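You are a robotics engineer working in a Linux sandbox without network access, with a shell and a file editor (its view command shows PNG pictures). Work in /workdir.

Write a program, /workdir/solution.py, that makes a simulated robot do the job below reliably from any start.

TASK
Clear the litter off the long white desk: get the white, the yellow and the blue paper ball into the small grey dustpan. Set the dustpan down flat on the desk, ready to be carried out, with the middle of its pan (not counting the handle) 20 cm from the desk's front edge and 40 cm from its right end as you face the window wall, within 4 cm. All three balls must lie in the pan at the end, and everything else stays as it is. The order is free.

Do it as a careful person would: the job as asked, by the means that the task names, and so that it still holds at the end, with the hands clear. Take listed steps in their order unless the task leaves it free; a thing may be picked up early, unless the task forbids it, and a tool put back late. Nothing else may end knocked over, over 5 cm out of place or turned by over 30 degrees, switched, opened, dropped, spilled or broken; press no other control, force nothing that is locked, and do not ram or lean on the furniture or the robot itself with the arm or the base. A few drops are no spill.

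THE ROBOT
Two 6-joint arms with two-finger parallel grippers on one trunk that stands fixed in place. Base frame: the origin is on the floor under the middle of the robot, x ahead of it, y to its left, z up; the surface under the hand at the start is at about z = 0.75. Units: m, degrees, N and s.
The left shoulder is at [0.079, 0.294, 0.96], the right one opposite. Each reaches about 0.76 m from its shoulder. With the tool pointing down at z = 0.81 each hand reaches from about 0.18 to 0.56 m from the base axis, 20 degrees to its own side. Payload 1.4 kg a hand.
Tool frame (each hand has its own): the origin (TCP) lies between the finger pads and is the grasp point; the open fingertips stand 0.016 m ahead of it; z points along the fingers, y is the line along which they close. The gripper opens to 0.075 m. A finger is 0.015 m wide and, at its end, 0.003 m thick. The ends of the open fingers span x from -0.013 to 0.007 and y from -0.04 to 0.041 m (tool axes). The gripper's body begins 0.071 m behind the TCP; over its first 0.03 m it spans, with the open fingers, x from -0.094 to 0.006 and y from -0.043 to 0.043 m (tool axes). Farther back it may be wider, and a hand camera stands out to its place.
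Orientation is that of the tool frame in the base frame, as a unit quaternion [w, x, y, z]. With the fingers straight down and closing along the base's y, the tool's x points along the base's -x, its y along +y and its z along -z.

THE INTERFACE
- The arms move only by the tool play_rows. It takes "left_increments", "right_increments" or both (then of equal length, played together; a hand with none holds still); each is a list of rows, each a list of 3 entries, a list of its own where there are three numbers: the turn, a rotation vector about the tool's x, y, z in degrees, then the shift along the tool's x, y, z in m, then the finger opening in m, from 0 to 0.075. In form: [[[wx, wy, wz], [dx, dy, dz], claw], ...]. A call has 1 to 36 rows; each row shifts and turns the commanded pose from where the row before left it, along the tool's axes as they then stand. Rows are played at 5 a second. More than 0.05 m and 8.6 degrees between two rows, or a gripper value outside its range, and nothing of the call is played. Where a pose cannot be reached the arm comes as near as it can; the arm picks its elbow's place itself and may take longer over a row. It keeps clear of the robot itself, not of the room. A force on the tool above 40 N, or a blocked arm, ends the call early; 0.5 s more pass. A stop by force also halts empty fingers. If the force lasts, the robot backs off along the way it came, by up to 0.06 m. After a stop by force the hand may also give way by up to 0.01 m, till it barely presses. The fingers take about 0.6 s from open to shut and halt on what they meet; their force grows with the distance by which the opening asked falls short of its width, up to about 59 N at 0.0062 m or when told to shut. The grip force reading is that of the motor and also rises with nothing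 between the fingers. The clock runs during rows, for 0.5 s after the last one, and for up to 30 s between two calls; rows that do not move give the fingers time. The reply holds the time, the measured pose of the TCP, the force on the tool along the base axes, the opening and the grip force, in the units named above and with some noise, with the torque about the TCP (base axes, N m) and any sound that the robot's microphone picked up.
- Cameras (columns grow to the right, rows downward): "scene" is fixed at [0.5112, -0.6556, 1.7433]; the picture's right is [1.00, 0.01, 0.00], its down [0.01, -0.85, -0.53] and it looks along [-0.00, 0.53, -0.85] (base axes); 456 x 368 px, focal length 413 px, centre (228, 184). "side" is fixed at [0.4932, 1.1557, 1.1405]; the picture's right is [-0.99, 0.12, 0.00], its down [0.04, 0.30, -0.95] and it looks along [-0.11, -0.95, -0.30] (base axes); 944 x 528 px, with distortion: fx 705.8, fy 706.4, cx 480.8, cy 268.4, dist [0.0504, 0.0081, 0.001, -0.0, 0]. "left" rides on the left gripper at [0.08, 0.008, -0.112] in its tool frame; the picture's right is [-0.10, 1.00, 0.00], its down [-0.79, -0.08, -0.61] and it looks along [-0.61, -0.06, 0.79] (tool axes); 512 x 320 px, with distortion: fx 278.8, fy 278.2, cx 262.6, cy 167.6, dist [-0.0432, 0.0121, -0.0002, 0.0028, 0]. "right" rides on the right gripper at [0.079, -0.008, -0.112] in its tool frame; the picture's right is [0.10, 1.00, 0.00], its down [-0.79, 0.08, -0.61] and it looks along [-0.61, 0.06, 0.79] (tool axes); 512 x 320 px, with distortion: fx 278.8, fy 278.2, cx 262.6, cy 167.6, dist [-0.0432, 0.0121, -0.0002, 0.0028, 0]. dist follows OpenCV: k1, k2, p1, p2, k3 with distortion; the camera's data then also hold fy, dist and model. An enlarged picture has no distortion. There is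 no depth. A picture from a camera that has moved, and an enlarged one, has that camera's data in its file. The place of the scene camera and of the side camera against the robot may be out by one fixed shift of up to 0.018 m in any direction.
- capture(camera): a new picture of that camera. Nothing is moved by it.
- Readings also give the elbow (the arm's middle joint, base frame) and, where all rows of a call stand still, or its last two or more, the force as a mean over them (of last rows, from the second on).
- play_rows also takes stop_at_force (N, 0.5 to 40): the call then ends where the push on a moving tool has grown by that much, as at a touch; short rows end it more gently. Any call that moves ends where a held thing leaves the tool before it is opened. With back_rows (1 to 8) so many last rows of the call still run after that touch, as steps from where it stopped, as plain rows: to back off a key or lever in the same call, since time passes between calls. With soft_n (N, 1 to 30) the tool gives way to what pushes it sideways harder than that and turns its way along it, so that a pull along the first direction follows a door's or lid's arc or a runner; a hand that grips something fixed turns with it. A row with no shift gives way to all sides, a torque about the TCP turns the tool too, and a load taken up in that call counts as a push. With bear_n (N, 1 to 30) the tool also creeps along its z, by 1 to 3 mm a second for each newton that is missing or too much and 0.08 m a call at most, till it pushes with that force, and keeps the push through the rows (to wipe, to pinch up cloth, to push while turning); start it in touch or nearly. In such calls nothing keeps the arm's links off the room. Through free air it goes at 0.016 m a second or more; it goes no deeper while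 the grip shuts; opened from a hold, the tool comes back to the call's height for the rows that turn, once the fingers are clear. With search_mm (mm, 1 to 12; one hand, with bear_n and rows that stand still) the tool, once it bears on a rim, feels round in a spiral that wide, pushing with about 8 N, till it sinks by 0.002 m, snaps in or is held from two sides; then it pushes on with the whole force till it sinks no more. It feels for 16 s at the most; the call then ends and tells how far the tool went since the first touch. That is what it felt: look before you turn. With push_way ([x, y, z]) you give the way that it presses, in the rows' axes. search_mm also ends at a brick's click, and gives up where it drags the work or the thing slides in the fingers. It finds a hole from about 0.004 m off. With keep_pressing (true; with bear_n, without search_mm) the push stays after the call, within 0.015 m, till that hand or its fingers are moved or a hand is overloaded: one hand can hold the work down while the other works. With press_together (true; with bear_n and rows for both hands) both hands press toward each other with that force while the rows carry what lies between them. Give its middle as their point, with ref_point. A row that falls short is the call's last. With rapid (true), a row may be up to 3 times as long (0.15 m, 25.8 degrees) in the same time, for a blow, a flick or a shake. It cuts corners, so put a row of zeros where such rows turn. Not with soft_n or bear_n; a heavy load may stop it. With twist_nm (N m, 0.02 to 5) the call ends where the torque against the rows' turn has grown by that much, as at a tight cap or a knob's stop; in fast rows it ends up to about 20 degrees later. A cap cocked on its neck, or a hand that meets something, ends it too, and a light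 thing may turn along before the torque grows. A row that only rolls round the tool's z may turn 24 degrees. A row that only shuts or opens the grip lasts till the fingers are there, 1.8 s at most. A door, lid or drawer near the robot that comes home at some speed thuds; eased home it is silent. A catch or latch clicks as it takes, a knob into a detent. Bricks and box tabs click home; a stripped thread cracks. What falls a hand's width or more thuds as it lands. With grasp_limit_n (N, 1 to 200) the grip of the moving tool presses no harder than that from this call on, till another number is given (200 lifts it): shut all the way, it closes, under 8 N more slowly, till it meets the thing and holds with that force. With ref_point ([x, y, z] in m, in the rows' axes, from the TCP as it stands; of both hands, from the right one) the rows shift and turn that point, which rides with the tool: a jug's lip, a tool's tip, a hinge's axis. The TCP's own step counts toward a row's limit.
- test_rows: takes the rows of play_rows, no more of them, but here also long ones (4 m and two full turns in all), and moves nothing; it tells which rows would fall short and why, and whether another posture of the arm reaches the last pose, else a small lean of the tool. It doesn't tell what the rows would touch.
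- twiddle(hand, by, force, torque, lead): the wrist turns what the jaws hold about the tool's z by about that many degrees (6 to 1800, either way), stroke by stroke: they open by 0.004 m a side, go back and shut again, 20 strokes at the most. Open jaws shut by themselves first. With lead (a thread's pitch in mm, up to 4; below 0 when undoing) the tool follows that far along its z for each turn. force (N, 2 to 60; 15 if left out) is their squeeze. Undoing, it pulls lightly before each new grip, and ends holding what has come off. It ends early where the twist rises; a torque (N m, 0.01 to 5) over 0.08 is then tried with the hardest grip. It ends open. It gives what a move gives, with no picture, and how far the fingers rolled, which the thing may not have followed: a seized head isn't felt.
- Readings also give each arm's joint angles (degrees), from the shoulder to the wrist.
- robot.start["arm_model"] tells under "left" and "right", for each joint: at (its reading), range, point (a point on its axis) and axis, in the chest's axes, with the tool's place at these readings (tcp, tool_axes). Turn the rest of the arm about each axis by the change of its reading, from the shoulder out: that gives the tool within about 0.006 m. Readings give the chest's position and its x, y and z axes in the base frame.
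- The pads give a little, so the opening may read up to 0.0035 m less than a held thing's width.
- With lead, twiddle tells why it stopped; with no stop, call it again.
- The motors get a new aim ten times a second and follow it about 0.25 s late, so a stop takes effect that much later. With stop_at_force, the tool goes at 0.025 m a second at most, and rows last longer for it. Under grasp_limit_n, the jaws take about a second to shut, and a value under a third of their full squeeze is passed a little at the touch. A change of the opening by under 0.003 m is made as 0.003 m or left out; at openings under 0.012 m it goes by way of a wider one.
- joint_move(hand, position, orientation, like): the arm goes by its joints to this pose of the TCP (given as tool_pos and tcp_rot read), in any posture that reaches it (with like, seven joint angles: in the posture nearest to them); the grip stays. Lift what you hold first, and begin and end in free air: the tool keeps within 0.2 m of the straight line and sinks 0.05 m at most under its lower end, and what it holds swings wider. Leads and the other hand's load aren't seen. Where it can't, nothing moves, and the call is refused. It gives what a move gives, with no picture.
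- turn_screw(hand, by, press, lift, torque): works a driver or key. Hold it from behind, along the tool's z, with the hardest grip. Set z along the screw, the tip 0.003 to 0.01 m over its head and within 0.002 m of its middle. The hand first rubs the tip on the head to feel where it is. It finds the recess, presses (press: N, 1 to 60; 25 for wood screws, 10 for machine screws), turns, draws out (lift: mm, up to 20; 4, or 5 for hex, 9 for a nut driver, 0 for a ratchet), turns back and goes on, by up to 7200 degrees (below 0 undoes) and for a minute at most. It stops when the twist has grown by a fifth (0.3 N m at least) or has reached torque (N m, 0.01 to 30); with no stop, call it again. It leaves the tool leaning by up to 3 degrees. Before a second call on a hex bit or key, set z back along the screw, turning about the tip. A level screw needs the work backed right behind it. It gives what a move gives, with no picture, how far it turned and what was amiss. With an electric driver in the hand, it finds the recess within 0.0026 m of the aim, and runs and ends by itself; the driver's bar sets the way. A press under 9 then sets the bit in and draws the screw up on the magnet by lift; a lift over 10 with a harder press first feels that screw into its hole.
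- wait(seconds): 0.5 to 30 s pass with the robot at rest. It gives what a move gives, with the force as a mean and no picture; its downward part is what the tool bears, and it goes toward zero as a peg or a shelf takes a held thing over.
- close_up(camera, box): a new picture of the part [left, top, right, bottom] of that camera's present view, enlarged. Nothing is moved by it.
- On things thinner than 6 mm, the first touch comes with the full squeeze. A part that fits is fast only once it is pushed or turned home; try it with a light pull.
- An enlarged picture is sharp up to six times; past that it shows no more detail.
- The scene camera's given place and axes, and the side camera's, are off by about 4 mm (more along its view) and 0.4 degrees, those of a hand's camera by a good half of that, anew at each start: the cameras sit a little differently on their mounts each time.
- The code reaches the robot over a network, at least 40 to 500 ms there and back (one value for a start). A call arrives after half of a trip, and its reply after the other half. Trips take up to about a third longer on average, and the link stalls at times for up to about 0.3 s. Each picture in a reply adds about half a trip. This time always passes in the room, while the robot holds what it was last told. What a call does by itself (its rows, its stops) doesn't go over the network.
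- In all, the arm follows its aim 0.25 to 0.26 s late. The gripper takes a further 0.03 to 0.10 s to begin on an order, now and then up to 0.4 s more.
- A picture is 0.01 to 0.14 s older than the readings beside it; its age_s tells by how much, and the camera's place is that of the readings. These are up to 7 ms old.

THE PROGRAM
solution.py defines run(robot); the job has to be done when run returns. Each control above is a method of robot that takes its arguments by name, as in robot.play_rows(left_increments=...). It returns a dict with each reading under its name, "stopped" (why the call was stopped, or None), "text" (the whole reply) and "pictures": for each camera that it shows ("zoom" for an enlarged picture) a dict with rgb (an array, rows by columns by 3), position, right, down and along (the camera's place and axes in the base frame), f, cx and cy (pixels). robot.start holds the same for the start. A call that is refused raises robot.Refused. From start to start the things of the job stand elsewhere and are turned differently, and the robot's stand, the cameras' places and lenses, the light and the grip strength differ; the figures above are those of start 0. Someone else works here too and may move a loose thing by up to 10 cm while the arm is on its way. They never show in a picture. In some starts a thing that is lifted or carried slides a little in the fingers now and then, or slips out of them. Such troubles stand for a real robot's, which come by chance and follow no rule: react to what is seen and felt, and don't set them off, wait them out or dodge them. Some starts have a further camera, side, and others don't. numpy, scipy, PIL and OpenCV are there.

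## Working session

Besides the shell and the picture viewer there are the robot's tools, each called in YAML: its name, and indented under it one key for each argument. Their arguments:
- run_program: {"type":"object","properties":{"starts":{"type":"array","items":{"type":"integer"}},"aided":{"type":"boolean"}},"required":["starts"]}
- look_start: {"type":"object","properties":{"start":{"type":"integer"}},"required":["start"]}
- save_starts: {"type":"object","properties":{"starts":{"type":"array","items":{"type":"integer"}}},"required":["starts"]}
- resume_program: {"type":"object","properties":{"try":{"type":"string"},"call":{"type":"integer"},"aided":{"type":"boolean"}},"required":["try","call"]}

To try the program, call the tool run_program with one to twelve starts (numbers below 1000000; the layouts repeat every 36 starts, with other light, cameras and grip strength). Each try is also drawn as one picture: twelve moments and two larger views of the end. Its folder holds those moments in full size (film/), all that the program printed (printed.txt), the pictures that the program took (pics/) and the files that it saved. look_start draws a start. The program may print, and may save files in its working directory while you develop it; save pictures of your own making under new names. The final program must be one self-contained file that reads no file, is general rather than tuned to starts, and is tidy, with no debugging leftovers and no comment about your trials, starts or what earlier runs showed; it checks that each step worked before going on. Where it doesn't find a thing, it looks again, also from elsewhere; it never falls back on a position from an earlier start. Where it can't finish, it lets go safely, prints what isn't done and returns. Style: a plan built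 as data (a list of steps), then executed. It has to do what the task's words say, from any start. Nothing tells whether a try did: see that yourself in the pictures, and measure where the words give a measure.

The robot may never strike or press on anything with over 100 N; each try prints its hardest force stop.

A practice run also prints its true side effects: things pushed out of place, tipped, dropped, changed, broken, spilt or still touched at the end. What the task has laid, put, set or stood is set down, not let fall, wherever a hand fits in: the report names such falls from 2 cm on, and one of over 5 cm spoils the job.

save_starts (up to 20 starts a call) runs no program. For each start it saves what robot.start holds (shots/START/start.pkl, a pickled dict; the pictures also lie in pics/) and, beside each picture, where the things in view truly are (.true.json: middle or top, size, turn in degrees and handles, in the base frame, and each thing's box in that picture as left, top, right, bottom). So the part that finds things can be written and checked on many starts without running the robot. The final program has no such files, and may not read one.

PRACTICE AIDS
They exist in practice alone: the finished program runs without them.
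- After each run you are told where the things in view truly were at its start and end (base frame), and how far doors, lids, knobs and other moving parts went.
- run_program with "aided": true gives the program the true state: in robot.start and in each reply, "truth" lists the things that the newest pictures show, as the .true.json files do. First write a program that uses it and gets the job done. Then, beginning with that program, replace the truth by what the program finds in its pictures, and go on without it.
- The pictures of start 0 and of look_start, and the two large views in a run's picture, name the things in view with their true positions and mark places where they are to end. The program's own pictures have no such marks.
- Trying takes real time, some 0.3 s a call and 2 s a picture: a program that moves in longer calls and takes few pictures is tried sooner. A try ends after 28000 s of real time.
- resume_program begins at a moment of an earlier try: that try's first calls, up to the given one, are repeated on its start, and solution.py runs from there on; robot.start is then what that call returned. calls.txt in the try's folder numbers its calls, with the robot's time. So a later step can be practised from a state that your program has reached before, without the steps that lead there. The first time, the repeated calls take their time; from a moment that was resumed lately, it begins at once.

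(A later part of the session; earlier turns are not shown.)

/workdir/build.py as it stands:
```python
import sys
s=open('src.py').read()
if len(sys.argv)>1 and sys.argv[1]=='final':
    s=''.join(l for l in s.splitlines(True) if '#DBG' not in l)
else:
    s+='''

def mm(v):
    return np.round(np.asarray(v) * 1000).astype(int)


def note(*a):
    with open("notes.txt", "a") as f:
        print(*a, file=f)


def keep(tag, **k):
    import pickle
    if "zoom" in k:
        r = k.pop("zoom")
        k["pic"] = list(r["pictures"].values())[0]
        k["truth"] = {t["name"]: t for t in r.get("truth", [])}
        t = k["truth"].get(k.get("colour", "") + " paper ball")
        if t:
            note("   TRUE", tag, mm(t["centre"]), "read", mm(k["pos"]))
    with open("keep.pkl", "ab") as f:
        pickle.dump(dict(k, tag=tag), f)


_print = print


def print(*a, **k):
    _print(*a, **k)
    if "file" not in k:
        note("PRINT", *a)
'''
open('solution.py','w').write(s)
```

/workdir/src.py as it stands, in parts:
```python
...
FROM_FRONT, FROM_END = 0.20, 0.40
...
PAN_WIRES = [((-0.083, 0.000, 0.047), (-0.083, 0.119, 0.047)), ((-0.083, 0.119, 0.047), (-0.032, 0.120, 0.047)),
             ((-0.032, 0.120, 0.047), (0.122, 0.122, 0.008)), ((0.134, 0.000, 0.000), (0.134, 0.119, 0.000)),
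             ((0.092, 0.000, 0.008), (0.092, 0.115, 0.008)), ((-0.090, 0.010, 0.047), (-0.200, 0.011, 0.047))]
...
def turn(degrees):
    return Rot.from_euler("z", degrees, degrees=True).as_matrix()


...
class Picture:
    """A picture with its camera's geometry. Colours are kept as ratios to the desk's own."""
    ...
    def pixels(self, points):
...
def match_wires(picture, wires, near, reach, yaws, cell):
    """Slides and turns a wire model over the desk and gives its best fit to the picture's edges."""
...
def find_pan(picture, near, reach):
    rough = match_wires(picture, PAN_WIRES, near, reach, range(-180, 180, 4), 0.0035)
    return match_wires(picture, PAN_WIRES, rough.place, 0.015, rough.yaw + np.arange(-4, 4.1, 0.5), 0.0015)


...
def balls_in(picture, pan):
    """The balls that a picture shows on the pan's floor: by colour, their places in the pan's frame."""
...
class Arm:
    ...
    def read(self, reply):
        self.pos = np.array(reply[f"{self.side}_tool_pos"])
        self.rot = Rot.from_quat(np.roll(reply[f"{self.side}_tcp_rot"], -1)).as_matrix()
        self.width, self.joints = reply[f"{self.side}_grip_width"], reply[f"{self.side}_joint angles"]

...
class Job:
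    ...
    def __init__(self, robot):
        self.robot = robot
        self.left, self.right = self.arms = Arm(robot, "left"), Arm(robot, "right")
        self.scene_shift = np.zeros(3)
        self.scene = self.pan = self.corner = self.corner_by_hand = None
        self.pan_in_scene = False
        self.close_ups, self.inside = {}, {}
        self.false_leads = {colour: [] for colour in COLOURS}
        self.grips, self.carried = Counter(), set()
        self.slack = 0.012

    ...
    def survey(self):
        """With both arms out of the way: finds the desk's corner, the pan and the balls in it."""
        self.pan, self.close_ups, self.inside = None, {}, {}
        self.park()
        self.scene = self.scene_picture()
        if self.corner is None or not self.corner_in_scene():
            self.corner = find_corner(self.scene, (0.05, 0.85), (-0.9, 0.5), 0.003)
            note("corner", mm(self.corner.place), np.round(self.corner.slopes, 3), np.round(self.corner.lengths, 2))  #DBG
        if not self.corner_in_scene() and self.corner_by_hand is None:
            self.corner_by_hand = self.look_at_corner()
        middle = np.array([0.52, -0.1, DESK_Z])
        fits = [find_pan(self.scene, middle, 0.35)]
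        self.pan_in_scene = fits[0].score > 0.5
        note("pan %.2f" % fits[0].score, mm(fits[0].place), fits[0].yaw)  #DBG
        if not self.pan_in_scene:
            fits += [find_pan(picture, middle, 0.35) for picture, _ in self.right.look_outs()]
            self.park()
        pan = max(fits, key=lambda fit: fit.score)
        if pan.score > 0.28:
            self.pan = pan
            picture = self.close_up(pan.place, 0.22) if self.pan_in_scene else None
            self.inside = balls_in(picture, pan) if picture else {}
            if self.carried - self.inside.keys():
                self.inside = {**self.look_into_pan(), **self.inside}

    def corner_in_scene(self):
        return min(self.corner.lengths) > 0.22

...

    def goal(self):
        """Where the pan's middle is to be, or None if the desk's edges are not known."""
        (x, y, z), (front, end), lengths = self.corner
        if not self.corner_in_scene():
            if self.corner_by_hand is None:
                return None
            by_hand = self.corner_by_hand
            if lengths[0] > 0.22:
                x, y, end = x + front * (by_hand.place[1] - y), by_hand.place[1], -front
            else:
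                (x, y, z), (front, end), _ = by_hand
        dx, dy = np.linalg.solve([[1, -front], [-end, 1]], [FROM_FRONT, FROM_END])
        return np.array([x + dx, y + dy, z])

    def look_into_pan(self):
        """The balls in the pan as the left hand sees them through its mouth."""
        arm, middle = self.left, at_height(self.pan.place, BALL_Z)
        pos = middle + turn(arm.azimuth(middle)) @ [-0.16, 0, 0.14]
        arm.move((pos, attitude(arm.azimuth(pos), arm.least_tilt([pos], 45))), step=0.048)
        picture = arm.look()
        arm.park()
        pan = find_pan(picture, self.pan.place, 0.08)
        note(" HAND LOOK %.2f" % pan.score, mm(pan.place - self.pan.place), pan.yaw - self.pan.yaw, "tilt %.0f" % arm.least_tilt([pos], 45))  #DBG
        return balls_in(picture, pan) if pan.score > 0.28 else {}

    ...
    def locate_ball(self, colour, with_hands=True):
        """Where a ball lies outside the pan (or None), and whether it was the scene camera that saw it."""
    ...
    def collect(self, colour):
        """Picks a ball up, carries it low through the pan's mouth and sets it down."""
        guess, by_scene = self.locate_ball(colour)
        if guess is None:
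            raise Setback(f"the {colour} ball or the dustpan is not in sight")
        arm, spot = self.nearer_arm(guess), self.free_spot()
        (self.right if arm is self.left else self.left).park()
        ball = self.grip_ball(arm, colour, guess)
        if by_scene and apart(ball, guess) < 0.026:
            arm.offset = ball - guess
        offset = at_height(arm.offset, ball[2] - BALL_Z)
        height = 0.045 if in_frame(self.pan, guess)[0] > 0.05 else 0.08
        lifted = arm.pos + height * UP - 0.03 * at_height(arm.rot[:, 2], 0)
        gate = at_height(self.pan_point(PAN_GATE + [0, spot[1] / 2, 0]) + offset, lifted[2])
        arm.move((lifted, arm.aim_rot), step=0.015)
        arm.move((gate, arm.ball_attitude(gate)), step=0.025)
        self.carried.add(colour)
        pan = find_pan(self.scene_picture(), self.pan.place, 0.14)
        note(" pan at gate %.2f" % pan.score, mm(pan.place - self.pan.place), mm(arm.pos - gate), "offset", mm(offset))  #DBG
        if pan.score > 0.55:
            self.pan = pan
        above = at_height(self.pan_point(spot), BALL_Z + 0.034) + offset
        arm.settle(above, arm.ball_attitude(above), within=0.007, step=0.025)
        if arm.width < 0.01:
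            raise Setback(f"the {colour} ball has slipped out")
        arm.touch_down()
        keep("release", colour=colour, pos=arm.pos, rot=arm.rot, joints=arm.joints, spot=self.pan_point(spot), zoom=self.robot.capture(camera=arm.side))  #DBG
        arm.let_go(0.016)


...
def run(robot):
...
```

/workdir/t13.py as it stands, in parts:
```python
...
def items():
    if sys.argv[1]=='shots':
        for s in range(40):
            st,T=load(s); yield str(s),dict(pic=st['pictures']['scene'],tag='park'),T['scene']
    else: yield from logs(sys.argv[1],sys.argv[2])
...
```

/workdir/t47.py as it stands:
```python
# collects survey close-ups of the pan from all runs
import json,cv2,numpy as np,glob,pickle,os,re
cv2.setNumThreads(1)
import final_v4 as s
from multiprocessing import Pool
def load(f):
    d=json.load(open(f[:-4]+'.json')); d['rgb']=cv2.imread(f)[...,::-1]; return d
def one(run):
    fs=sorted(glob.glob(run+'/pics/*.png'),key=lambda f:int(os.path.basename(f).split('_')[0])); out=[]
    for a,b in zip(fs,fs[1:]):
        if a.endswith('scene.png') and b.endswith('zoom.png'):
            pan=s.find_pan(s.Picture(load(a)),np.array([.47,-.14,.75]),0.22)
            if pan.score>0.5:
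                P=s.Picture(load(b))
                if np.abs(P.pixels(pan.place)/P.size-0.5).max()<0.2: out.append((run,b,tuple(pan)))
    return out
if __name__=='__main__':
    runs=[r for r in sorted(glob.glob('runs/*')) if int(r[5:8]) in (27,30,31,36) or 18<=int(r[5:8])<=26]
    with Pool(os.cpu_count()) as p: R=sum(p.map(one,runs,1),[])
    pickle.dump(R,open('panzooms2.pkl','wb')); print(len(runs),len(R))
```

View /workdir/pics/m4.png

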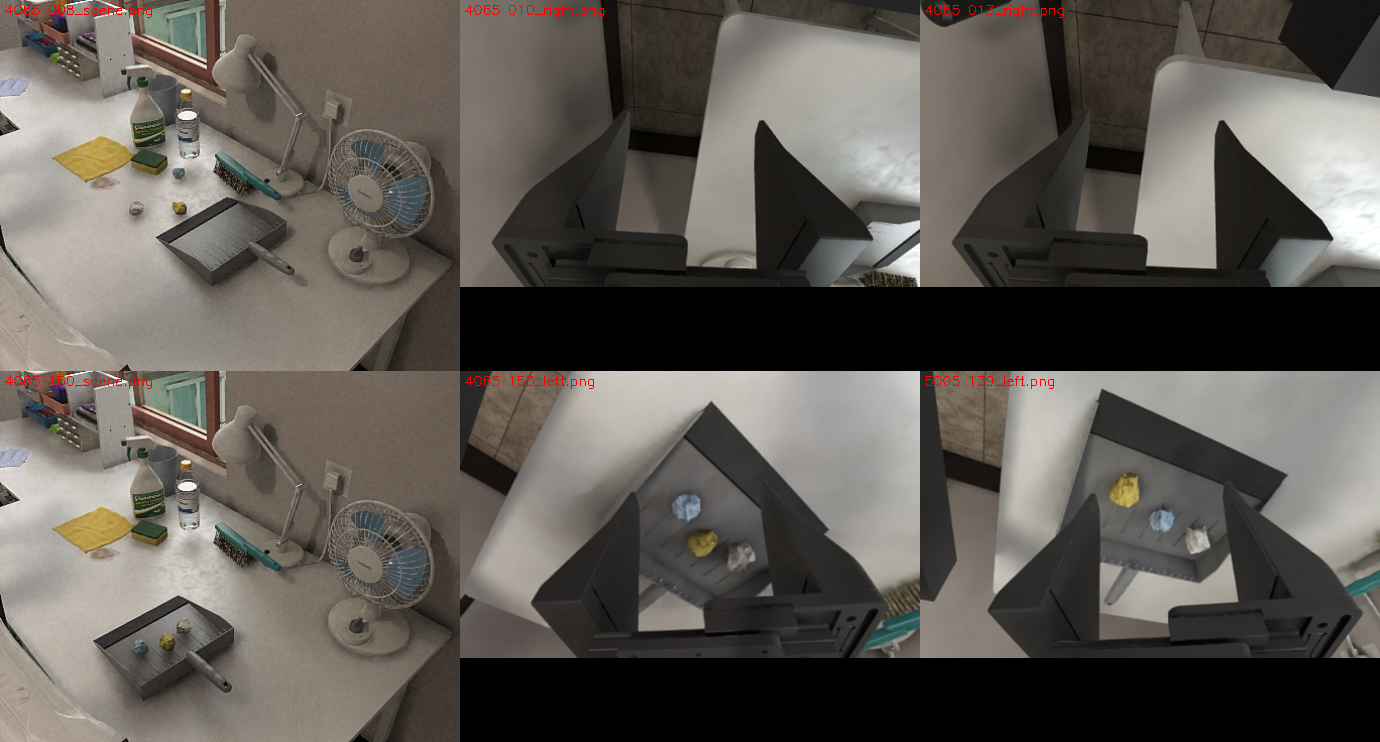

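```bash
cd /workdir && python - <<'E'
s=open('src.py').read()
def rep(a,b,n=1):
    global s
    assert s.count(a)==n,(a,s.count(a))
    s=s.replace(a,b)
rep("        pan = find_pan(picture, self.pan.place, 0.08)\n","        pan = match_wires(picture, PAN_WIRES, self.pan.place, 0.03, self.pan.yaw + np.arange(-7, 8), 0.002)\n")
rep("return balls_in(picture, pan) if pan.score > 0.28 else {}","return balls_in(picture, pan) if pan.score > 0.15 else {}")
a=s.index("    def goal(self):"); b=s.index("    def look_into_pan(")
s=s[:a]+'''    def goal(self):
        """Where the pan's middle is to be, or None if the desk's edges are not known.

        A hand's camera is turned too far against its readings to tell how the edges run. Where the scene camera
        doesn't tell it either, the robot counts as facing the desk squarely.
        """
        (x, y, z), (front, end), lengths = self.corner
        if not self.corner_in_scene():
            if self.corner_by_hand is None:
                return None
            hand_x, hand_y, _ = self.corner_by_hand.place
            x, front = (x + front * (hand_y - y), front) if lengths[0] > 0.22 else (hand_x, 0.0)
            y, end = hand_y, -front
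        dx, dy = np.linalg.solve([[1, -front], [-end, 1]], [FROM_FRONT, FROM_END])
        return np.array([x + dx, y + dy, z])

'''+s[b:]
open('src.py','w').write(s)
E
python build.py && sed -i 's/if self.carried - self.inside.keys():/if self.carried:/' solution.py && grep -n "if self.carried" solution.py
```

```text
578:            if self.carried:
```

run_program:
  starts: [4065,5013,26,88877]

```text
start 4065: the program ran to its end; ended at 214 s after 139 calls; force stops 0; side effects: none; picture: runs/038_start4065/film.png
truly, at the start (base frame, m): white paper ball middle [0.506, 0.154, 0.766], turned 99.0 degrees; dustpan top [0.61, -0.092, 0.755], turned 90.0 degrees; yellow paper ball middle [0.593, 0.077, 0.766], turned 80.0 degrees; blue paper ball middle [0.691, 0.207, 0.766], turned -41.0 degrees; small dustpan middle [0.61, -0.13, 0.782], turned 90.0 degrees; long desk top top [0.57, 0.08, 0.75], turned -90.0 degrees; sponge middle [0.66, 0.31, 0.766]; yellow dust cloth middle [0.565, 0.465, 0.751], its own corners [[0.461, 0.554, 0.751], [0.474, 0.367, 0.751], [0.66, 0.385, 0.758], [0.649, 0.569, 0.751]], 96% lying open; spray cleaner trigger middle [0.696, 0.427, 0.975], turned to -0.0 degrees (shut 0.0, open 20.0)
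truly, at the end (base frame, m): white paper ball middle [0.452, -0.062, 0.77], turned 77.0 degrees; dustpan top [0.402, -0.083, 0.755], turned 88.0 degrees; yellow paper ball middle [0.4, -0.081, 0.77], turned 53.0 degrees; blue paper ball middle [0.34, -0.046, 0.769], turned -66.0 degrees; small dustpan middle [0.401, -0.121, 0.782], turned 88.0 degrees; long desk top top [0.57, 0.08, 0.75], turned -90.0 degrees; yellow dust cloth middle [0.565, 0.465, 0.751], its own corners [[0.461, 0.554, 0.751], [0.474, 0.367, 0.751], [0.66, 0.385, 0.758], [0.649, 0.569, 0.751]], 96% lying open
truly, parts that move: spray cleaner trigger turns from 0 (shut) to 20 (open) degrees: -0 at the start, -0 to -0 on the way, -0 at the end; desk fan speed dial turns from 0 (shut) to 120 (open) degrees: 0 at the start, 0 to 0 on the way, 0 at the end; desk fan vanes turns from 0 (shut) to 180 (open) degrees: 0 at the start, 0 to 0 on the way, 0 at the end; desk lamp switch slides from 0 (shut) to 2 (open) mm: -0 at the start, -0 to -0 on the way, -0 at the end
Setback: the dustpan's handle is not where it was
Done.

start 5013: the program ran to its end; ended at 281 s after 143 calls; force stops 0; side effects: none; picture: runs/038_start5013/film.png
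truly, at the start (base frame, m): white paper ball middle [0.453, 0.176, 0.766], turned -33.0 degrees; dustpan top [0.495, -0.189, 0.755], turned 12.0 degrees; yellow paper ball middle [0.613, 0.113, 0.766], turned -61.0 degrees; blue paper ball middle [0.545, 0.133, 0.766], turned 97.0 degrees; small dustpan middle [0.458, -0.197, 0.782], turned 12.0 degrees; long desk top top [0.57, -0.02, 0.75], turned -90.0 degrees; yellow dust cloth middle [0.565, 0.365, 0.751], its own corners [[0.461, 0.454, 0.751], [0.474, 0.267, 0.751], [0.66, 0.285, 0.758], [0.649, 0.469, 0.751]], 96% lying open; spray cleaner trigger middle [0.696, 0.327, 0.975], turned to -0.0 degrees (shut 0.0, open 20.0)
truly, at the end (base frame, m): white paper ball middle [0.463, -0.183, 0.77], turned -35.0 degrees; dustpan top [0.405, -0.2, 0.755], turned 89.0 degrees; yellow paper ball middle [0.355, -0.174, 0.77], turned -88.0 degrees; blue paper ball middle [0.41, -0.19, 0.768], turned 45.0 degrees; small dustpan middle [0.404, -0.238, 0.782], turned 89.0 degrees; long desk top top [0.57, -0.02, 0.75], turned -90.0 degrees
truly, parts that move: spray cleaner trigger turns from 0 (shut) to 20 (open) degrees: -0 at the start, -0 to -0 on the way, -0 at the end; desk fan speed dial turns from 0 (shut) to 120 (open) degrees: 0 at the start, 0 to 0 on the way, 0 at the end; desk fan vanes turns from 0 (shut) to 180 (open) degrees: 0 at the start, 0 to 0 on the way, 0 at the end; desk lamp switch slides from 0 (shut) to 2 (open) mm: -0 at the start, -0 to -0 on the way, -0 at the end
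Setback: the fingers missed the white ball
Done.

start 26: the program ran to its end; ended at 241 s after 124 calls; force stops 0; side effects: none; picture: runs/038_start26/film.png
truly, at the start (base frame, m): white paper ball middle [0.513, 0.146, 0.766], turned 94.0 degrees; dustpan top [0.573, -0.182, 0.755], turned 7.0 degrees; yellow paper ball middle [0.636, 0.048, 0.766], turned -151.0 degrees; blue paper ball middle [0.665, 0.142, 0.766], turned -72.0 degrees; small dustpan middle [0.536, -0.186, 0.782], turned 7.0 degrees; long desk top top [0.62, 0.03, 0.75], turned -90.0 degrees; yellow dust cloth middle [0.615, 0.415, 0.751], its own corners [[0.511, 0.504, 0.751], [0.524, 0.317, 0.751], [0.71, 0.335, 0.758], [0.699, 0.519, 0.751]], 96% lying open
truly, at the end (base frame, m): white paper ball middle [0.505, -0.147, 0.77], turned 48.0 degrees; dustpan top [0.447, -0.144, 0.755], turned 90.0 degrees; yellow paper ball middle [0.379, -0.113, 0.77], turned -160.0 degrees; blue paper ball middle [0.433, -0.144, 0.77], turned -104.0 degrees; small dustpan middle [0.447, -0.182, 0.782], turned 90.0 degrees; long desk top top [0.62, 0.03, 0.75], turned -90.0 degrees
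truly, parts that move: desk fan speed dial turns from 0 (shut) to 120 (open) degrees: 0 at the start, 0 to 0 on the way, 0 at the end; desk fan vanes turns from 0 (shut) to 180 (open) degrees: 0 at the start, 0 to 0 on the way, 0 at the end; spray cleaner trigger turns from 0 (shut) to 20 (open) degrees: -0 at the start, -0 to -0 on the way, -0 at the end; desk lamp switch slides from 0 (shut) to 2 (open) mm: -0 at the start, -0 to -0 on the way, -0 at the end
Done.

start 88877: the program ran to its end; ended at 193 s after 123 calls; force stops 0; side effects: none; picture: runs/038_start88877/film.png
truly, at the start (base frame, m): white paper ball middle [0.499, 0.123, 0.766], turned -62.0 degrees; dustpan top [0.489, -0.146, 0.755], turned 81.0 degrees; yellow paper ball middle [0.686, 0.048, 0.766], turned 61.0 degrees; blue paper ball middle [0.577, 0.144, 0.766], turned 51.0 degrees; small dustpan middle [0.483, -0.183, 0.782], turned 81.0 degrees; long desk top top [0.57, 0.03, 0.75], turned -90.0 degrees; yellow dust cloth middle [0.565, 0.415, 0.751], its own corners [[0.461, 0.504, 0.751], [0.474, 0.317, 0.751], [0.66, 0.335, 0.758], [0.649, 0.519, 0.751]], 96% lying open; spray cleaner trigger middle [0.696, 0.377, 0.975], turned to -0.0 degrees (shut 0.0, open 20.0)
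truly, at the end (base frame, m): white paper ball middle [0.466, -0.161, 0.77], turned -86.0 degrees; dustpan top [0.403, -0.158, 0.755], turned 90.0 degrees; yellow paper ball middle [0.335, -0.127, 0.77], turned 26.0 degrees; blue paper ball middle [0.4, -0.17, 0.769], turned 15.0 degrees; small dustpan middle [0.403, -0.196, 0.782], turned 90.0 degrees; long desk top top [0.57, 0.03, 0.75], turned -90.0 degrees
truly, parts that move: spray cleaner trigger turns from 0 (shut) to 20 (open) degrees: -0 at the start, -0 to -0 on the way, -0 at the end; desk fan speed dial turns from 0 (shut) to 120 (open) degrees: 0 at the start, 0 to 0 on the way, 0 at the end; desk fan vanes turns from 0 (shut) to 180 (open) degrees: 0 at the start, 0 to 0 on the way, 0 at the end; desk lamp switch slides from 0 (shut) to 2 (open) mm: -0 at the start, -0 to -0 on the way, -0 at the end
Done.
```

```bash
cd /workdir && for s in 4065 5013 26 88877; do echo "--- $s"; f=$(find runs/038_start$s -name notes.txt); grep -E "HAND LOOK|in pan|^pan [01]" $f | tr -s ' ' | tr '\n' '|' | sed 's/|pan /\npan /g; s/in pan //g' | cut -c1-300 | tail -1; echo; grep -E "corner" $f | head -3; done
```

```text
--- 4065
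pan 0.76 [400 -90 750] 88.5| white 0.83 [ 26 -57 20]| yellow 0.81 [ 7 2 20]| blue 0.86 [40 67 20]| HAND LOOK 0.31 [-2 -8 0] -5.0 tilt 0| white 0.80 [ 25 -53 20]| yellow 0.94 [ 3 5 20]| blue 0.98 [40 68 20]|

corner [ 503 -498  750] [ 0.043 -0.003] [-0.01  0.24]
hand corner [ 192 -482  750] [ 0.058 -0.038] [0.15 0.38]
hand corner [ 196 -488  750] [ 0.069 -0.028] [0.07 0.15]
--- 5013
pan 0.94 [ 406 -194 750] 89.0| white 0.90 [ 16 -60 20]| yellow 0.99 [27 48 20]| blue 0.98 [11 -7 20]| HAND LOOK 0.15 [-14 2 0] -6.0 tilt 2| white 0.91 [-23 -87 20]| yellow 0.99 [-21 31 20]| blue 0.99 [-33 -30 20]|

corner [ 197 -606  750] [ 0.003 -0.003] [0.87 0.5 ]
--- 26
pan 0.95 [ 445 -134 750] 89.5| white 0.84 [ -1 -61 20]| yellow 0.95 [24 64 20]| blue 0.88 [-2 13 20]| HAND LOOK 0.19 [ 6 -16 0] 4.0 tilt 0| white 0.82 [-12 -63 20]| yellow 0.91 [27 68 20]| blue 0.95 [-3 14 20]|

corner [ 239 -555  750] [0.003 0.003] [0.7  0.39]
--- 88877
pan 0.93 [ 402 -152 750] 90.0| white 0.91 [ -3 -63 20]| yellow 0.99 [31 70 20]| blue 0.98 [-11 3 20]| HAND LOOK 0.36 [ 8 -2 0] 3.0 tilt 0| white 0.84 [ -2 -64 20]| yellow 0.93 [32 73 20]| blue 0.96 [-10 6 20]|

corner [ 194 -564  750] [-0.003  0.008] [0.76 0.5 ]
```

```bash
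cd /workdir && cat > t53.py <<'E'
import glob,cv2,numpy as np
from t47 import load
import lib as s
ims=[]
for n,place,yaw in ((5013,(.406,-.194,.75),89),(26,(.445,-.134,.75),89.5)):
    f=sorted(glob.glob(f'runs/038_start{n}/pics/*left.png'))[-1]; d=load(f); P=s.Picture(d); im=cv2.imread(f)
    for a,b in np.concatenate([np.array(s.PAN_WIRES)*[1,m,1] for m in (1,-1)]):
        pts=P.pixels(np.array(place)+np.linspace(a,b,6)@s.turn(yaw).T).astype(np.int32); cv2.polylines(im,[pts],False,(0,0,255))
    ims.append(im)
cv2.imwrite('pics/m5.png',np.hstack(ims))
E
grep -v '#DBG' src.py > lib.py; python t53.py
```

```text
(no output)
```

View /workdir/pics/m5.png

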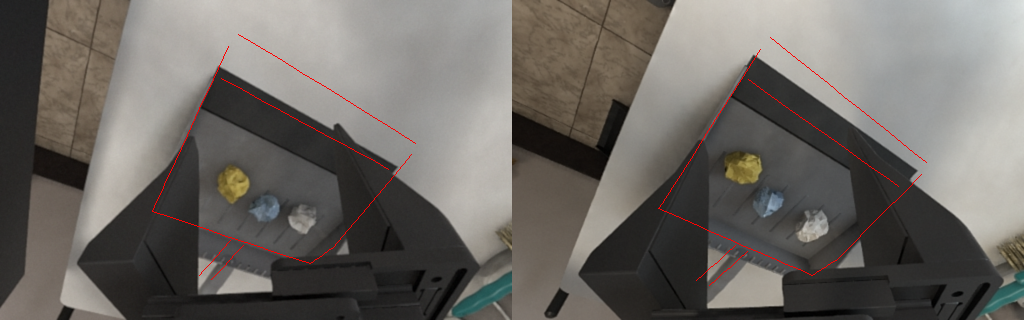

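```bash
cd /workdir && python - <<'E'
s=open('src.py').read()
def rep(a,b,n=1):
    global s
    assert s.count(a)==n,(a,s.count(a))
    s=s.replace(a,b)
rep("self.pan.place, 0.03, self.pan.yaw + np.arange(-7, 8), 0.002)","self.pan.place, 0.055, self.pan.yaw + np.arange(-7, 8), 0.002)")
rep("return balls_in(picture, pan) if pan.score > 0.15 else {}","return balls_in(picture, pan) if pan.score > 0.12 else {}")
rep('''            if self.carried - self.inside.keys():
                self.inside = {**self.look_into_pan(), **self.inside}
''','''            unseen = {colour for colour in self.carried - self.inside.keys()
                      if self.locate_ball(colour, with_hands=False)[0] is None}
            if unseen:
                self.inside.update((colour, at) for colour, at in self.look_into_pan().items() if colour in unseen)
''')
open('src.py','w').write(s)
E
python build.py && python - <<'E'
# test build: the scene camera is made blind for the inside of the pan
s=open('/workdir/solution.py').read()
a="self.inside = balls_in(picture, pan) if picture else {}"
assert s.count(a)==1
open('/workdir/solution.py','w').write(s.replace(a,"self.inside = {}"))
E
```

```text
(no output)
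```

run_program:
  starts: [5013,5005,5017]

```text
start 5013: the program ran to its end; ended at 348 s after 178 calls; force stops 0; side effects: none; picture: runs/039_start5013/film.png
truly, at the start (base frame, m): white paper ball middle [0.453, 0.176, 0.766], turned -33.0 degrees; dustpan top [0.495, -0.189, 0.755], turned 12.0 degrees; yellow paper ball middle [0.613, 0.113, 0.766], turned -61.0 degrees; blue paper ball middle [0.545, 0.133, 0.766], turned 97.0 degrees; small dustpan middle [0.458, -0.197, 0.782], turned 12.0 degrees; long desk top top [0.57, -0.02, 0.75], turned -90.0 degrees; yellow dust cloth middle [0.565, 0.365, 0.751], its own corners [[0.461, 0.454, 0.751], [0.474, 0.267, 0.751], [0.66, 0.285, 0.758], [0.649, 0.469, 0.751]], 96% lying open; spray cleaner trigger middle [0.696, 0.327, 0.975], turned to -0.0 degrees (shut 0.0, open 20.0)
truly, at the end (base frame, m): white paper ball middle [0.378, -0.199, 0.771], turned 67.0 degrees; dustpan top [0.405, -0.205, 0.755], turned 88.0 degrees; yellow paper ball middle [0.413, -0.205, 0.77], turned -87.0 degrees; blue paper ball middle [0.467, -0.178, 0.769], turned 49.0 degrees; small dustpan middle [0.404, -0.242, 0.782], turned 88.0 degrees; long desk top top [0.57, -0.02, 0.75], turned -90.0 degrees
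truly, parts that move: spray cleaner trigger turns from 0 (shut) to 20 (open) degrees: -0 at the start, -0 to -0 on the way, -0 at the end; desk fan speed dial turns from 0 (shut) to 120 (open) degrees: 0 at the start, 0 to 0 on the way, 0 at the end; desk fan vanes turns from 0 (shut) to 180 (open) degrees: 0 at the start, 0 to 0 on the way, 0 at the end; desk lamp switch slides from 0 (shut) to 2 (open) mm: -0 at the start, -0 to -0 on the way, -0 at the end
Done.

start 5005: the program ran to its end; ended at 196 s after 124 calls; force stops 0; side effects: none; picture: runs/039_start5005/film.png
truly, at the start (base frame, m): white paper ball middle [0.474, 0.075, 0.766], turned -155.0 degrees; dustpan top [0.514, -0.251, 0.755], turned 106.0 degrees; yellow paper ball middle [0.658, 0.007, 0.766], turned 88.0 degrees; blue paper ball middle [0.526, 0.177, 0.766], turned -44.0 degrees; small dustpan middle [0.524, -0.288, 0.782], turned 106.0 degrees; long desk top top [0.57, -0.07, 0.75], turned -90.0 degrees; yellow dust cloth middle [0.565, 0.315, 0.751], its own corners [[0.461, 0.404, 0.751], [0.474, 0.217, 0.751], [0.66, 0.235, 0.758], [0.649, 0.419, 0.751]], 96% lying open; sponge middle [0.66, 0.16, 0.766]; spray cleaner trigger middle [0.696, 0.277, 0.975], turned to -0.0 degrees (shut 0.0, open 20.0)
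truly, at the end (base frame, m): white paper ball middle [0.481, -0.267, 0.769], turned 132.0 degrees; dustpan top [0.402, -0.255, 0.755], turned 92.0 degrees; yellow paper ball middle [0.394, -0.242, 0.77], turned 92.0 degrees; blue paper ball middle [0.457, -0.227, 0.771], turned -107.0 degrees; small dustpan middle [0.404, -0.293, 0.782], turned 92.0 degrees; long desk top top [0.57, -0.07, 0.75], turned -90.0 degrees; yellow dust cloth middle [0.565, 0.315, 0.751], its own corners [[0.461, 0.404, 0.751], [0.474, 0.217, 0.751], [0.66, 0.235, 0.758], [0.649, 0.419, 0.751]], 96% lying open
truly, parts that move: spray cleaner trigger turns from 0 (shut) to 20 (open) degrees: -0 at the start, -0 to -0 on the way, -0 at the end; desk fan speed dial turns from 0 (shut) to 120 (open) degrees: 0 at the start, 0 to 0 on the way, 0 at the end; desk fan vanes turns from 0 (shut) to 180 (open) degrees: 0 at the start, 0 to 0 on the way, 0 at the end; desk lamp switch slides from 0 (shut) to 2 (open) mm: -0 at the start, -0 to -0 on the way, -0 at the end; blue chest top drawer slides from 0 (shut) to 280 (open) mm: 0 at the start, 0 to 0 on the way, 0 at the end
Done.

start 5017: the program ran to its end; ended at 203 s after 127 calls; force stops 0; side effects: none; picture: runs/039_start5017/film.png
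truly, at the start (base frame, m): white paper ball middle [0.395, 0.118, 0.766], turned 49.0 degrees; dustpan top [0.61, -0.192, 0.755], turned 90.0 degrees; yellow paper ball middle [0.472, 0.031, 0.766], turned -100.0 degrees; blue paper ball middle [0.53, 0.06, 0.766], turned 178.0 degrees; small dustpan middle [0.61, -0.23, 0.782], turned 90.0 degrees; long desk top top [0.57, -0.02, 0.75], turned -90.0 degrees; yellow dust cloth middle [0.565, 0.365, 0.751], its own corners [[0.461, 0.454, 0.751], [0.474, 0.267, 0.751], [0.66, 0.285, 0.758], [0.649, 0.469, 0.751]], 96% lying open; spray cleaner trigger middle [0.696, 0.327, 0.975], turned to -0.0 degrees (shut 0.0, open 20.0)
truly, at the end (base frame, m): white paper ball middle [0.46, -0.201, 0.77], turned 26.0 degrees; dustpan top [0.397, -0.206, 0.755], turned 89.0 degrees; yellow paper ball middle [0.402, -0.207, 0.77], turned -95.0 degrees; blue paper ball middle [0.351, -0.193, 0.77], turned 139.0 degrees; small dustpan middle [0.396, -0.244, 0.782], turned 89.0 degrees; long desk top top [0.57, -0.02, 0.75], turned -90.0 degrees; yellow dust cloth middle [0.565, 0.365, 0.751], its own corners [[0.461, 0.454, 0.751], [0.474, 0.267, 0.751], [0.66, 0.285, 0.758], [0.649, 0.469, 0.751]], 96% lying open
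truly, parts that move: spray cleaner trigger turns from 0 (shut) to 20 (open) degrees: -0 at the start, -0 to -0 on the way, -0 at the end; desk fan speed dial turns from 0 (shut) to 120 (open) degrees: 0 at the start, 0 to 0 on the way, 0 at the end; desk fan vanes turns from 0 (shut) to 180 (open) degrees: 0 at the start, 0 to 0 on the way, 0 at the end; desk lamp switch slides from 0 (shut) to 2 (open) mm: -0 at the start, -0 to -0 on the way, -0 at the end
Done.
```

```bash
cd /workdir && for s in 5013 5005 5017; do echo "--- $s"; f=$(find runs/039_start$s -name notes.txt); grep -E "HAND LOOK|in pan|^pan [01]" $f | tr -s ' ' | tr '\n' '|' | sed 's/|pan /\npan /g; s/in pan //g' | cut -c1-220 | tail -2; echo; done
```

```text
--- 5013
pan 0.93 [ 403 -196 750] 88.5| HAND LOOK 0.21 [-20 -38 0] -2.0 tilt 2| yellow 0.99 [ -6 -35 20]| blue 0.91 [ 26 -96 20]
pan 0.93 [ 405 -200 750] 89.0| HAND LOOK 0.23 [-10 -40 0] -2.0 tilt 4| white 0.89 [-8 10 20]| yellow 0.97 [ -6 -32 20]| blue 0.95 [ 27 -85 20]|

--- 5005
pan 0.95 [ 401 -258 750] 92.0| HAND LOOK 0.34 [ 12 -24 0] 0.0 tilt 14| white 0.93 [-41 -88 20]| blue 0.78 [ 13 -65 20]
pan 0.94 [ 401 -258 750] 92.0| HAND LOOK 0.34 [ 0 -24 0] -2.0 tilt 14| white 0.92 [ -39 -102 20]| yellow 0.88 [ 2 3 20]| blue 0.86 [ 13 -75 20]|

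--- 5017
pan 0.88 [ 391 -209 750] 89.5| HAND LOOK 0.27 [ -2 -22 0] -1.0 tilt 4| white 0.79 [ -3 -91 20]| yellow 0.99 [ -8 -25 20]
pan 0.88 [ 391 -207 750] 89.5| HAND LOOK 0.25 [ -8 -22 0] 0.0 tilt 4| white 0.80 [ -5 -98 20]| yellow 0.99 [ -9 -31 20]| blue 1.00 [ 6 27 20]|
```

```bash
cd /workdir && grep -E "HAND LOOK|in pan|^==|seek|PRINT|ball width" $(find runs/039_start5013 -name notes.txt) | tr -s ' ' | tr '\n' '|' | sed 's/|==/\n==/g' | cut -c1-420
```

```text
 seek white 0.98 [451 170 766] True| seek yellow 0.99 [616 109 766] True| seek blue 0.98 [548 126 766] True
== set the dustpan at its place
== put the white ball into the dustpan| seek white 0.99 [452 183 766] True| ball width 28| seek white 0.58 None False| seek white 0.58 None False| HAND LOOK 0.22 [-20 -38 0] -2.0 tilt 2| in pan white 0.92 [ 11 -91 20]
== put the blue ball into the dustpan| seek blue 0.98 [549 140 766] True| ball width 31| seek blue 0.58 None False| seek blue 0.58 None False| seek white 0.58 None False| seek white 0.58 None False| HAND LOOK 0.23 [-12 -40 0] -2.0 tilt 2| in pan white 0.67 [ -54 -109 20]| in pan blue 0.93 [ 28 -84 20]
== put the yellow ball into the dustpan| seek yellow 0.99 [618 122 766] True| ball width 27| seek blue 0.58 None False| seek blue 0.58 None False| seek yellow 0.58 None False| seek yellow 0.58 None False| seek white 0.58 None False| seek white 0.58 None False| HAND LOOK 0.21 [-20 -38 0] -2.0 tilt 2| in pan yellow 0.99 [ -6 -35 20]| in pan blue 0.91 [ 26 -96 20]
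== put the white ball into the dustpan| seek white 0.58 None False| seek white 0.58 None False| seek white 0.58 None False| seek white 0.58 None False| seek white 0.58 None False| seek white 0.58 None False| seek white 0.58 None False| seek white 0.65 [ 457 -291 766] False| ball width 32| seek blue 0.58 None False| seek blue 0.58 None False| seek yellow 0.58 None False| seek yellow 0.58 None False| seek white 0.58 No
```

```bash
cd /workdir && python - <<'E'
s=open('src.py').read()
def rep(a,b,n=1):
    global s
    assert s.count(a)==n,(a,s.count(a))
    s=s.replace(a,b)
rep('''            unseen = {colour for colour in self.carried - self.inside.keys()
                      if self.locate_ball(colour, with_hands=False)[0] is None}
            if unseen:
                self.inside.update((colour, at) for colour, at in self.look_into_pan().items() if colour in unseen)
''','''            unseen = {colour for colour in self.carried_to.keys() - self.inside.keys()
                      if self.locate_ball(colour, with_hands=False)[0] is None}
            if unseen:
                self.inside.update((colour, self.carried_to[colour]) for colour in unseen & self.look_into_pan())
''')
rep("self.grips, self.carried = Counter(), set()","self.grips, self.carried_to = Counter(), {}")
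rep("self.carried.add(colour)","self.carried_to[colour] = spot")
rep('"""The balls in the pan as the left hand sees them through its mouth."""','"""The colours of the balls that the left hand sees in the pan, through its mouth."""')
rep("return balls_in(picture, pan) if pan.score > 0.12 else {}","return set(balls_in(picture, pan) if pan.score > 0.12 else ())")
open('src.py','w').write(s)
E
python build.py final && cp solution.py final_v5.py && diff final_v4.py final_v5.py | grep -c '^[<>]' && awk 'length>120' solution.py | wc -l && grep -n "note(\|keep(\|DBG" solution.py; python -m pyflakes solution.py 2>&1 | head -3; python - <<'E'
s=open('/workdir/solution.py').read()
a="self.inside = balls_in(picture, pan) if picture else {}"
assert s.count(a)==1
open('/workdir/solution.py','w').write(s.replace(a,"self.inside = {}"))
E
```

```text
102
0
python3.13: No module named pyflakes
```

run_program:
  starts: [5013,5005]

```text
start 5013: the program ran to its end; ended at 250 s after 121 calls; force stops 0; side effects: none; picture: runs/040_start5013/film.png
truly, at the start (base frame, m): white paper ball middle [0.453, 0.176, 0.766], turned -33.0 degrees; dustpan top [0.495, -0.189, 0.755], turned 12.0 degrees; yellow paper ball middle [0.613, 0.113, 0.766], turned -61.0 degrees; blue paper ball middle [0.545, 0.133, 0.766], turned 97.0 degrees; small dustpan middle [0.458, -0.197, 0.782], turned 12.0 degrees; long desk top top [0.57, -0.02, 0.75], turned -90.0 degrees; yellow dust cloth middle [0.565, 0.365, 0.751], its own corners [[0.461, 0.454, 0.751], [0.474, 0.267, 0.751], [0.66, 0.285, 0.758], [0.649, 0.469, 0.751]], 96% lying open; spray cleaner trigger middle [0.696, 0.327, 0.975], turned to -0.0 degrees (shut 0.0, open 20.0)
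truly, at the end (base frame, m): white paper ball middle [0.472, -0.191, 0.772], turned -24.0 degrees; dustpan top [0.403, -0.206, 0.755], turned 89.0 degrees; yellow paper ball middle [0.357, -0.179, 0.77], turned -89.0 degrees; blue paper ball middle [0.403, -0.19, 0.768], turned 49.0 degrees; small dustpan middle [0.402, -0.244, 0.782], turned 89.0 degrees; long desk top top [0.57, -0.02, 0.75], turned -90.0 degrees
truly, parts that move: spray cleaner trigger turns from 0 (shut) to 20 (open) degrees: -0 at the start, -0 to -0 on the way, -0 at the end; desk fan speed dial turns from 0 (shut) to 120 (open) degrees: 0 at the start, 0 to 0 on the way, 0 at the end; desk fan vanes turns from 0 (shut) to 180 (open) degrees: 0 at the start, 0 to 0 on the way, 0 at the end; desk lamp switch slides from 0 (shut) to 2 (open) mm: -0 at the start, -0 to -0 on the way, -0 at the end
Done.

start 5005: the program ran to its end; ended at 196 s after 116 calls; force stops 0; side effects: none; picture: runs/040_start5005/film.png
truly, at the start (base frame, m): white paper ball middle [0.474, 0.075, 0.766], turned -155.0 degrees; dustpan top [0.514, -0.251, 0.755], turned 106.0 degrees; yellow paper ball middle [0.658, 0.007, 0.766], turned 88.0 degrees; blue paper ball middle [0.526, 0.177, 0.766], turned -44.0 degrees; small dustpan middle [0.524, -0.288, 0.782], turned 106.0 degrees; long desk top top [0.57, -0.07, 0.75], turned -90.0 degrees; yellow dust cloth middle [0.565, 0.315, 0.751], its own corners [[0.461, 0.404, 0.751], [0.474, 0.217, 0.751], [0.66, 0.235, 0.758], [0.649, 0.419, 0.751]], 96% lying open; sponge middle [0.66, 0.16, 0.766]; spray cleaner trigger middle [0.696, 0.277, 0.975], turned to -0.0 degrees (shut 0.0, open 20.0)
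truly, at the end (base frame, m): white paper ball middle [0.474, -0.254, 0.77], turned 140.0 degrees; dustpan top [0.402, -0.255, 0.755], turned 92.0 degrees; yellow paper ball middle [0.346, -0.22, 0.77], turned 69.0 degrees; blue paper ball middle [0.422, -0.271, 0.768], turned -104.0 degrees; small dustpan middle [0.403, -0.293, 0.782], turned 92.0 degrees; long desk top top [0.57, -0.07, 0.75], turned -90.0 degrees; yellow dust cloth middle [0.565, 0.315, 0.751], its own corners [[0.461, 0.404, 0.751], [0.474, 0.217, 0.751], [0.66, 0.235, 0.758], [0.649, 0.419, 0.751]], 96% lying open
truly, parts that move: spray cleaner trigger turns from 0 (shut) to 20 (open) degrees: -0 at the start, -0 to -0 on the way, -0 at the end; desk fan speed dial turns from 0 (shut) to 120 (open) degrees: 0 at the start, 0 to 0 on the way, 0 at the end; desk fan vanes turns from 0 (shut) to 180 (open) degrees: 0 at the start, 0 to 0 on the way, 0 at the end; desk lamp switch slides from 0 (shut) to 2 (open) mm: -0 at the start, -0 to -0 on the way, -0 at the end; blue chest top drawer slides from 0 (shut) to 280 (open) mm: 0 at the start, 0 to 0 on the way, 0 at the end
Done.
```

```bash
cd /workdir && cp src.py src_v5.py && python build.py final && cmp solution.py final_v5.py && echo final_v5 in place
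```

```text
final_v5 in place
```

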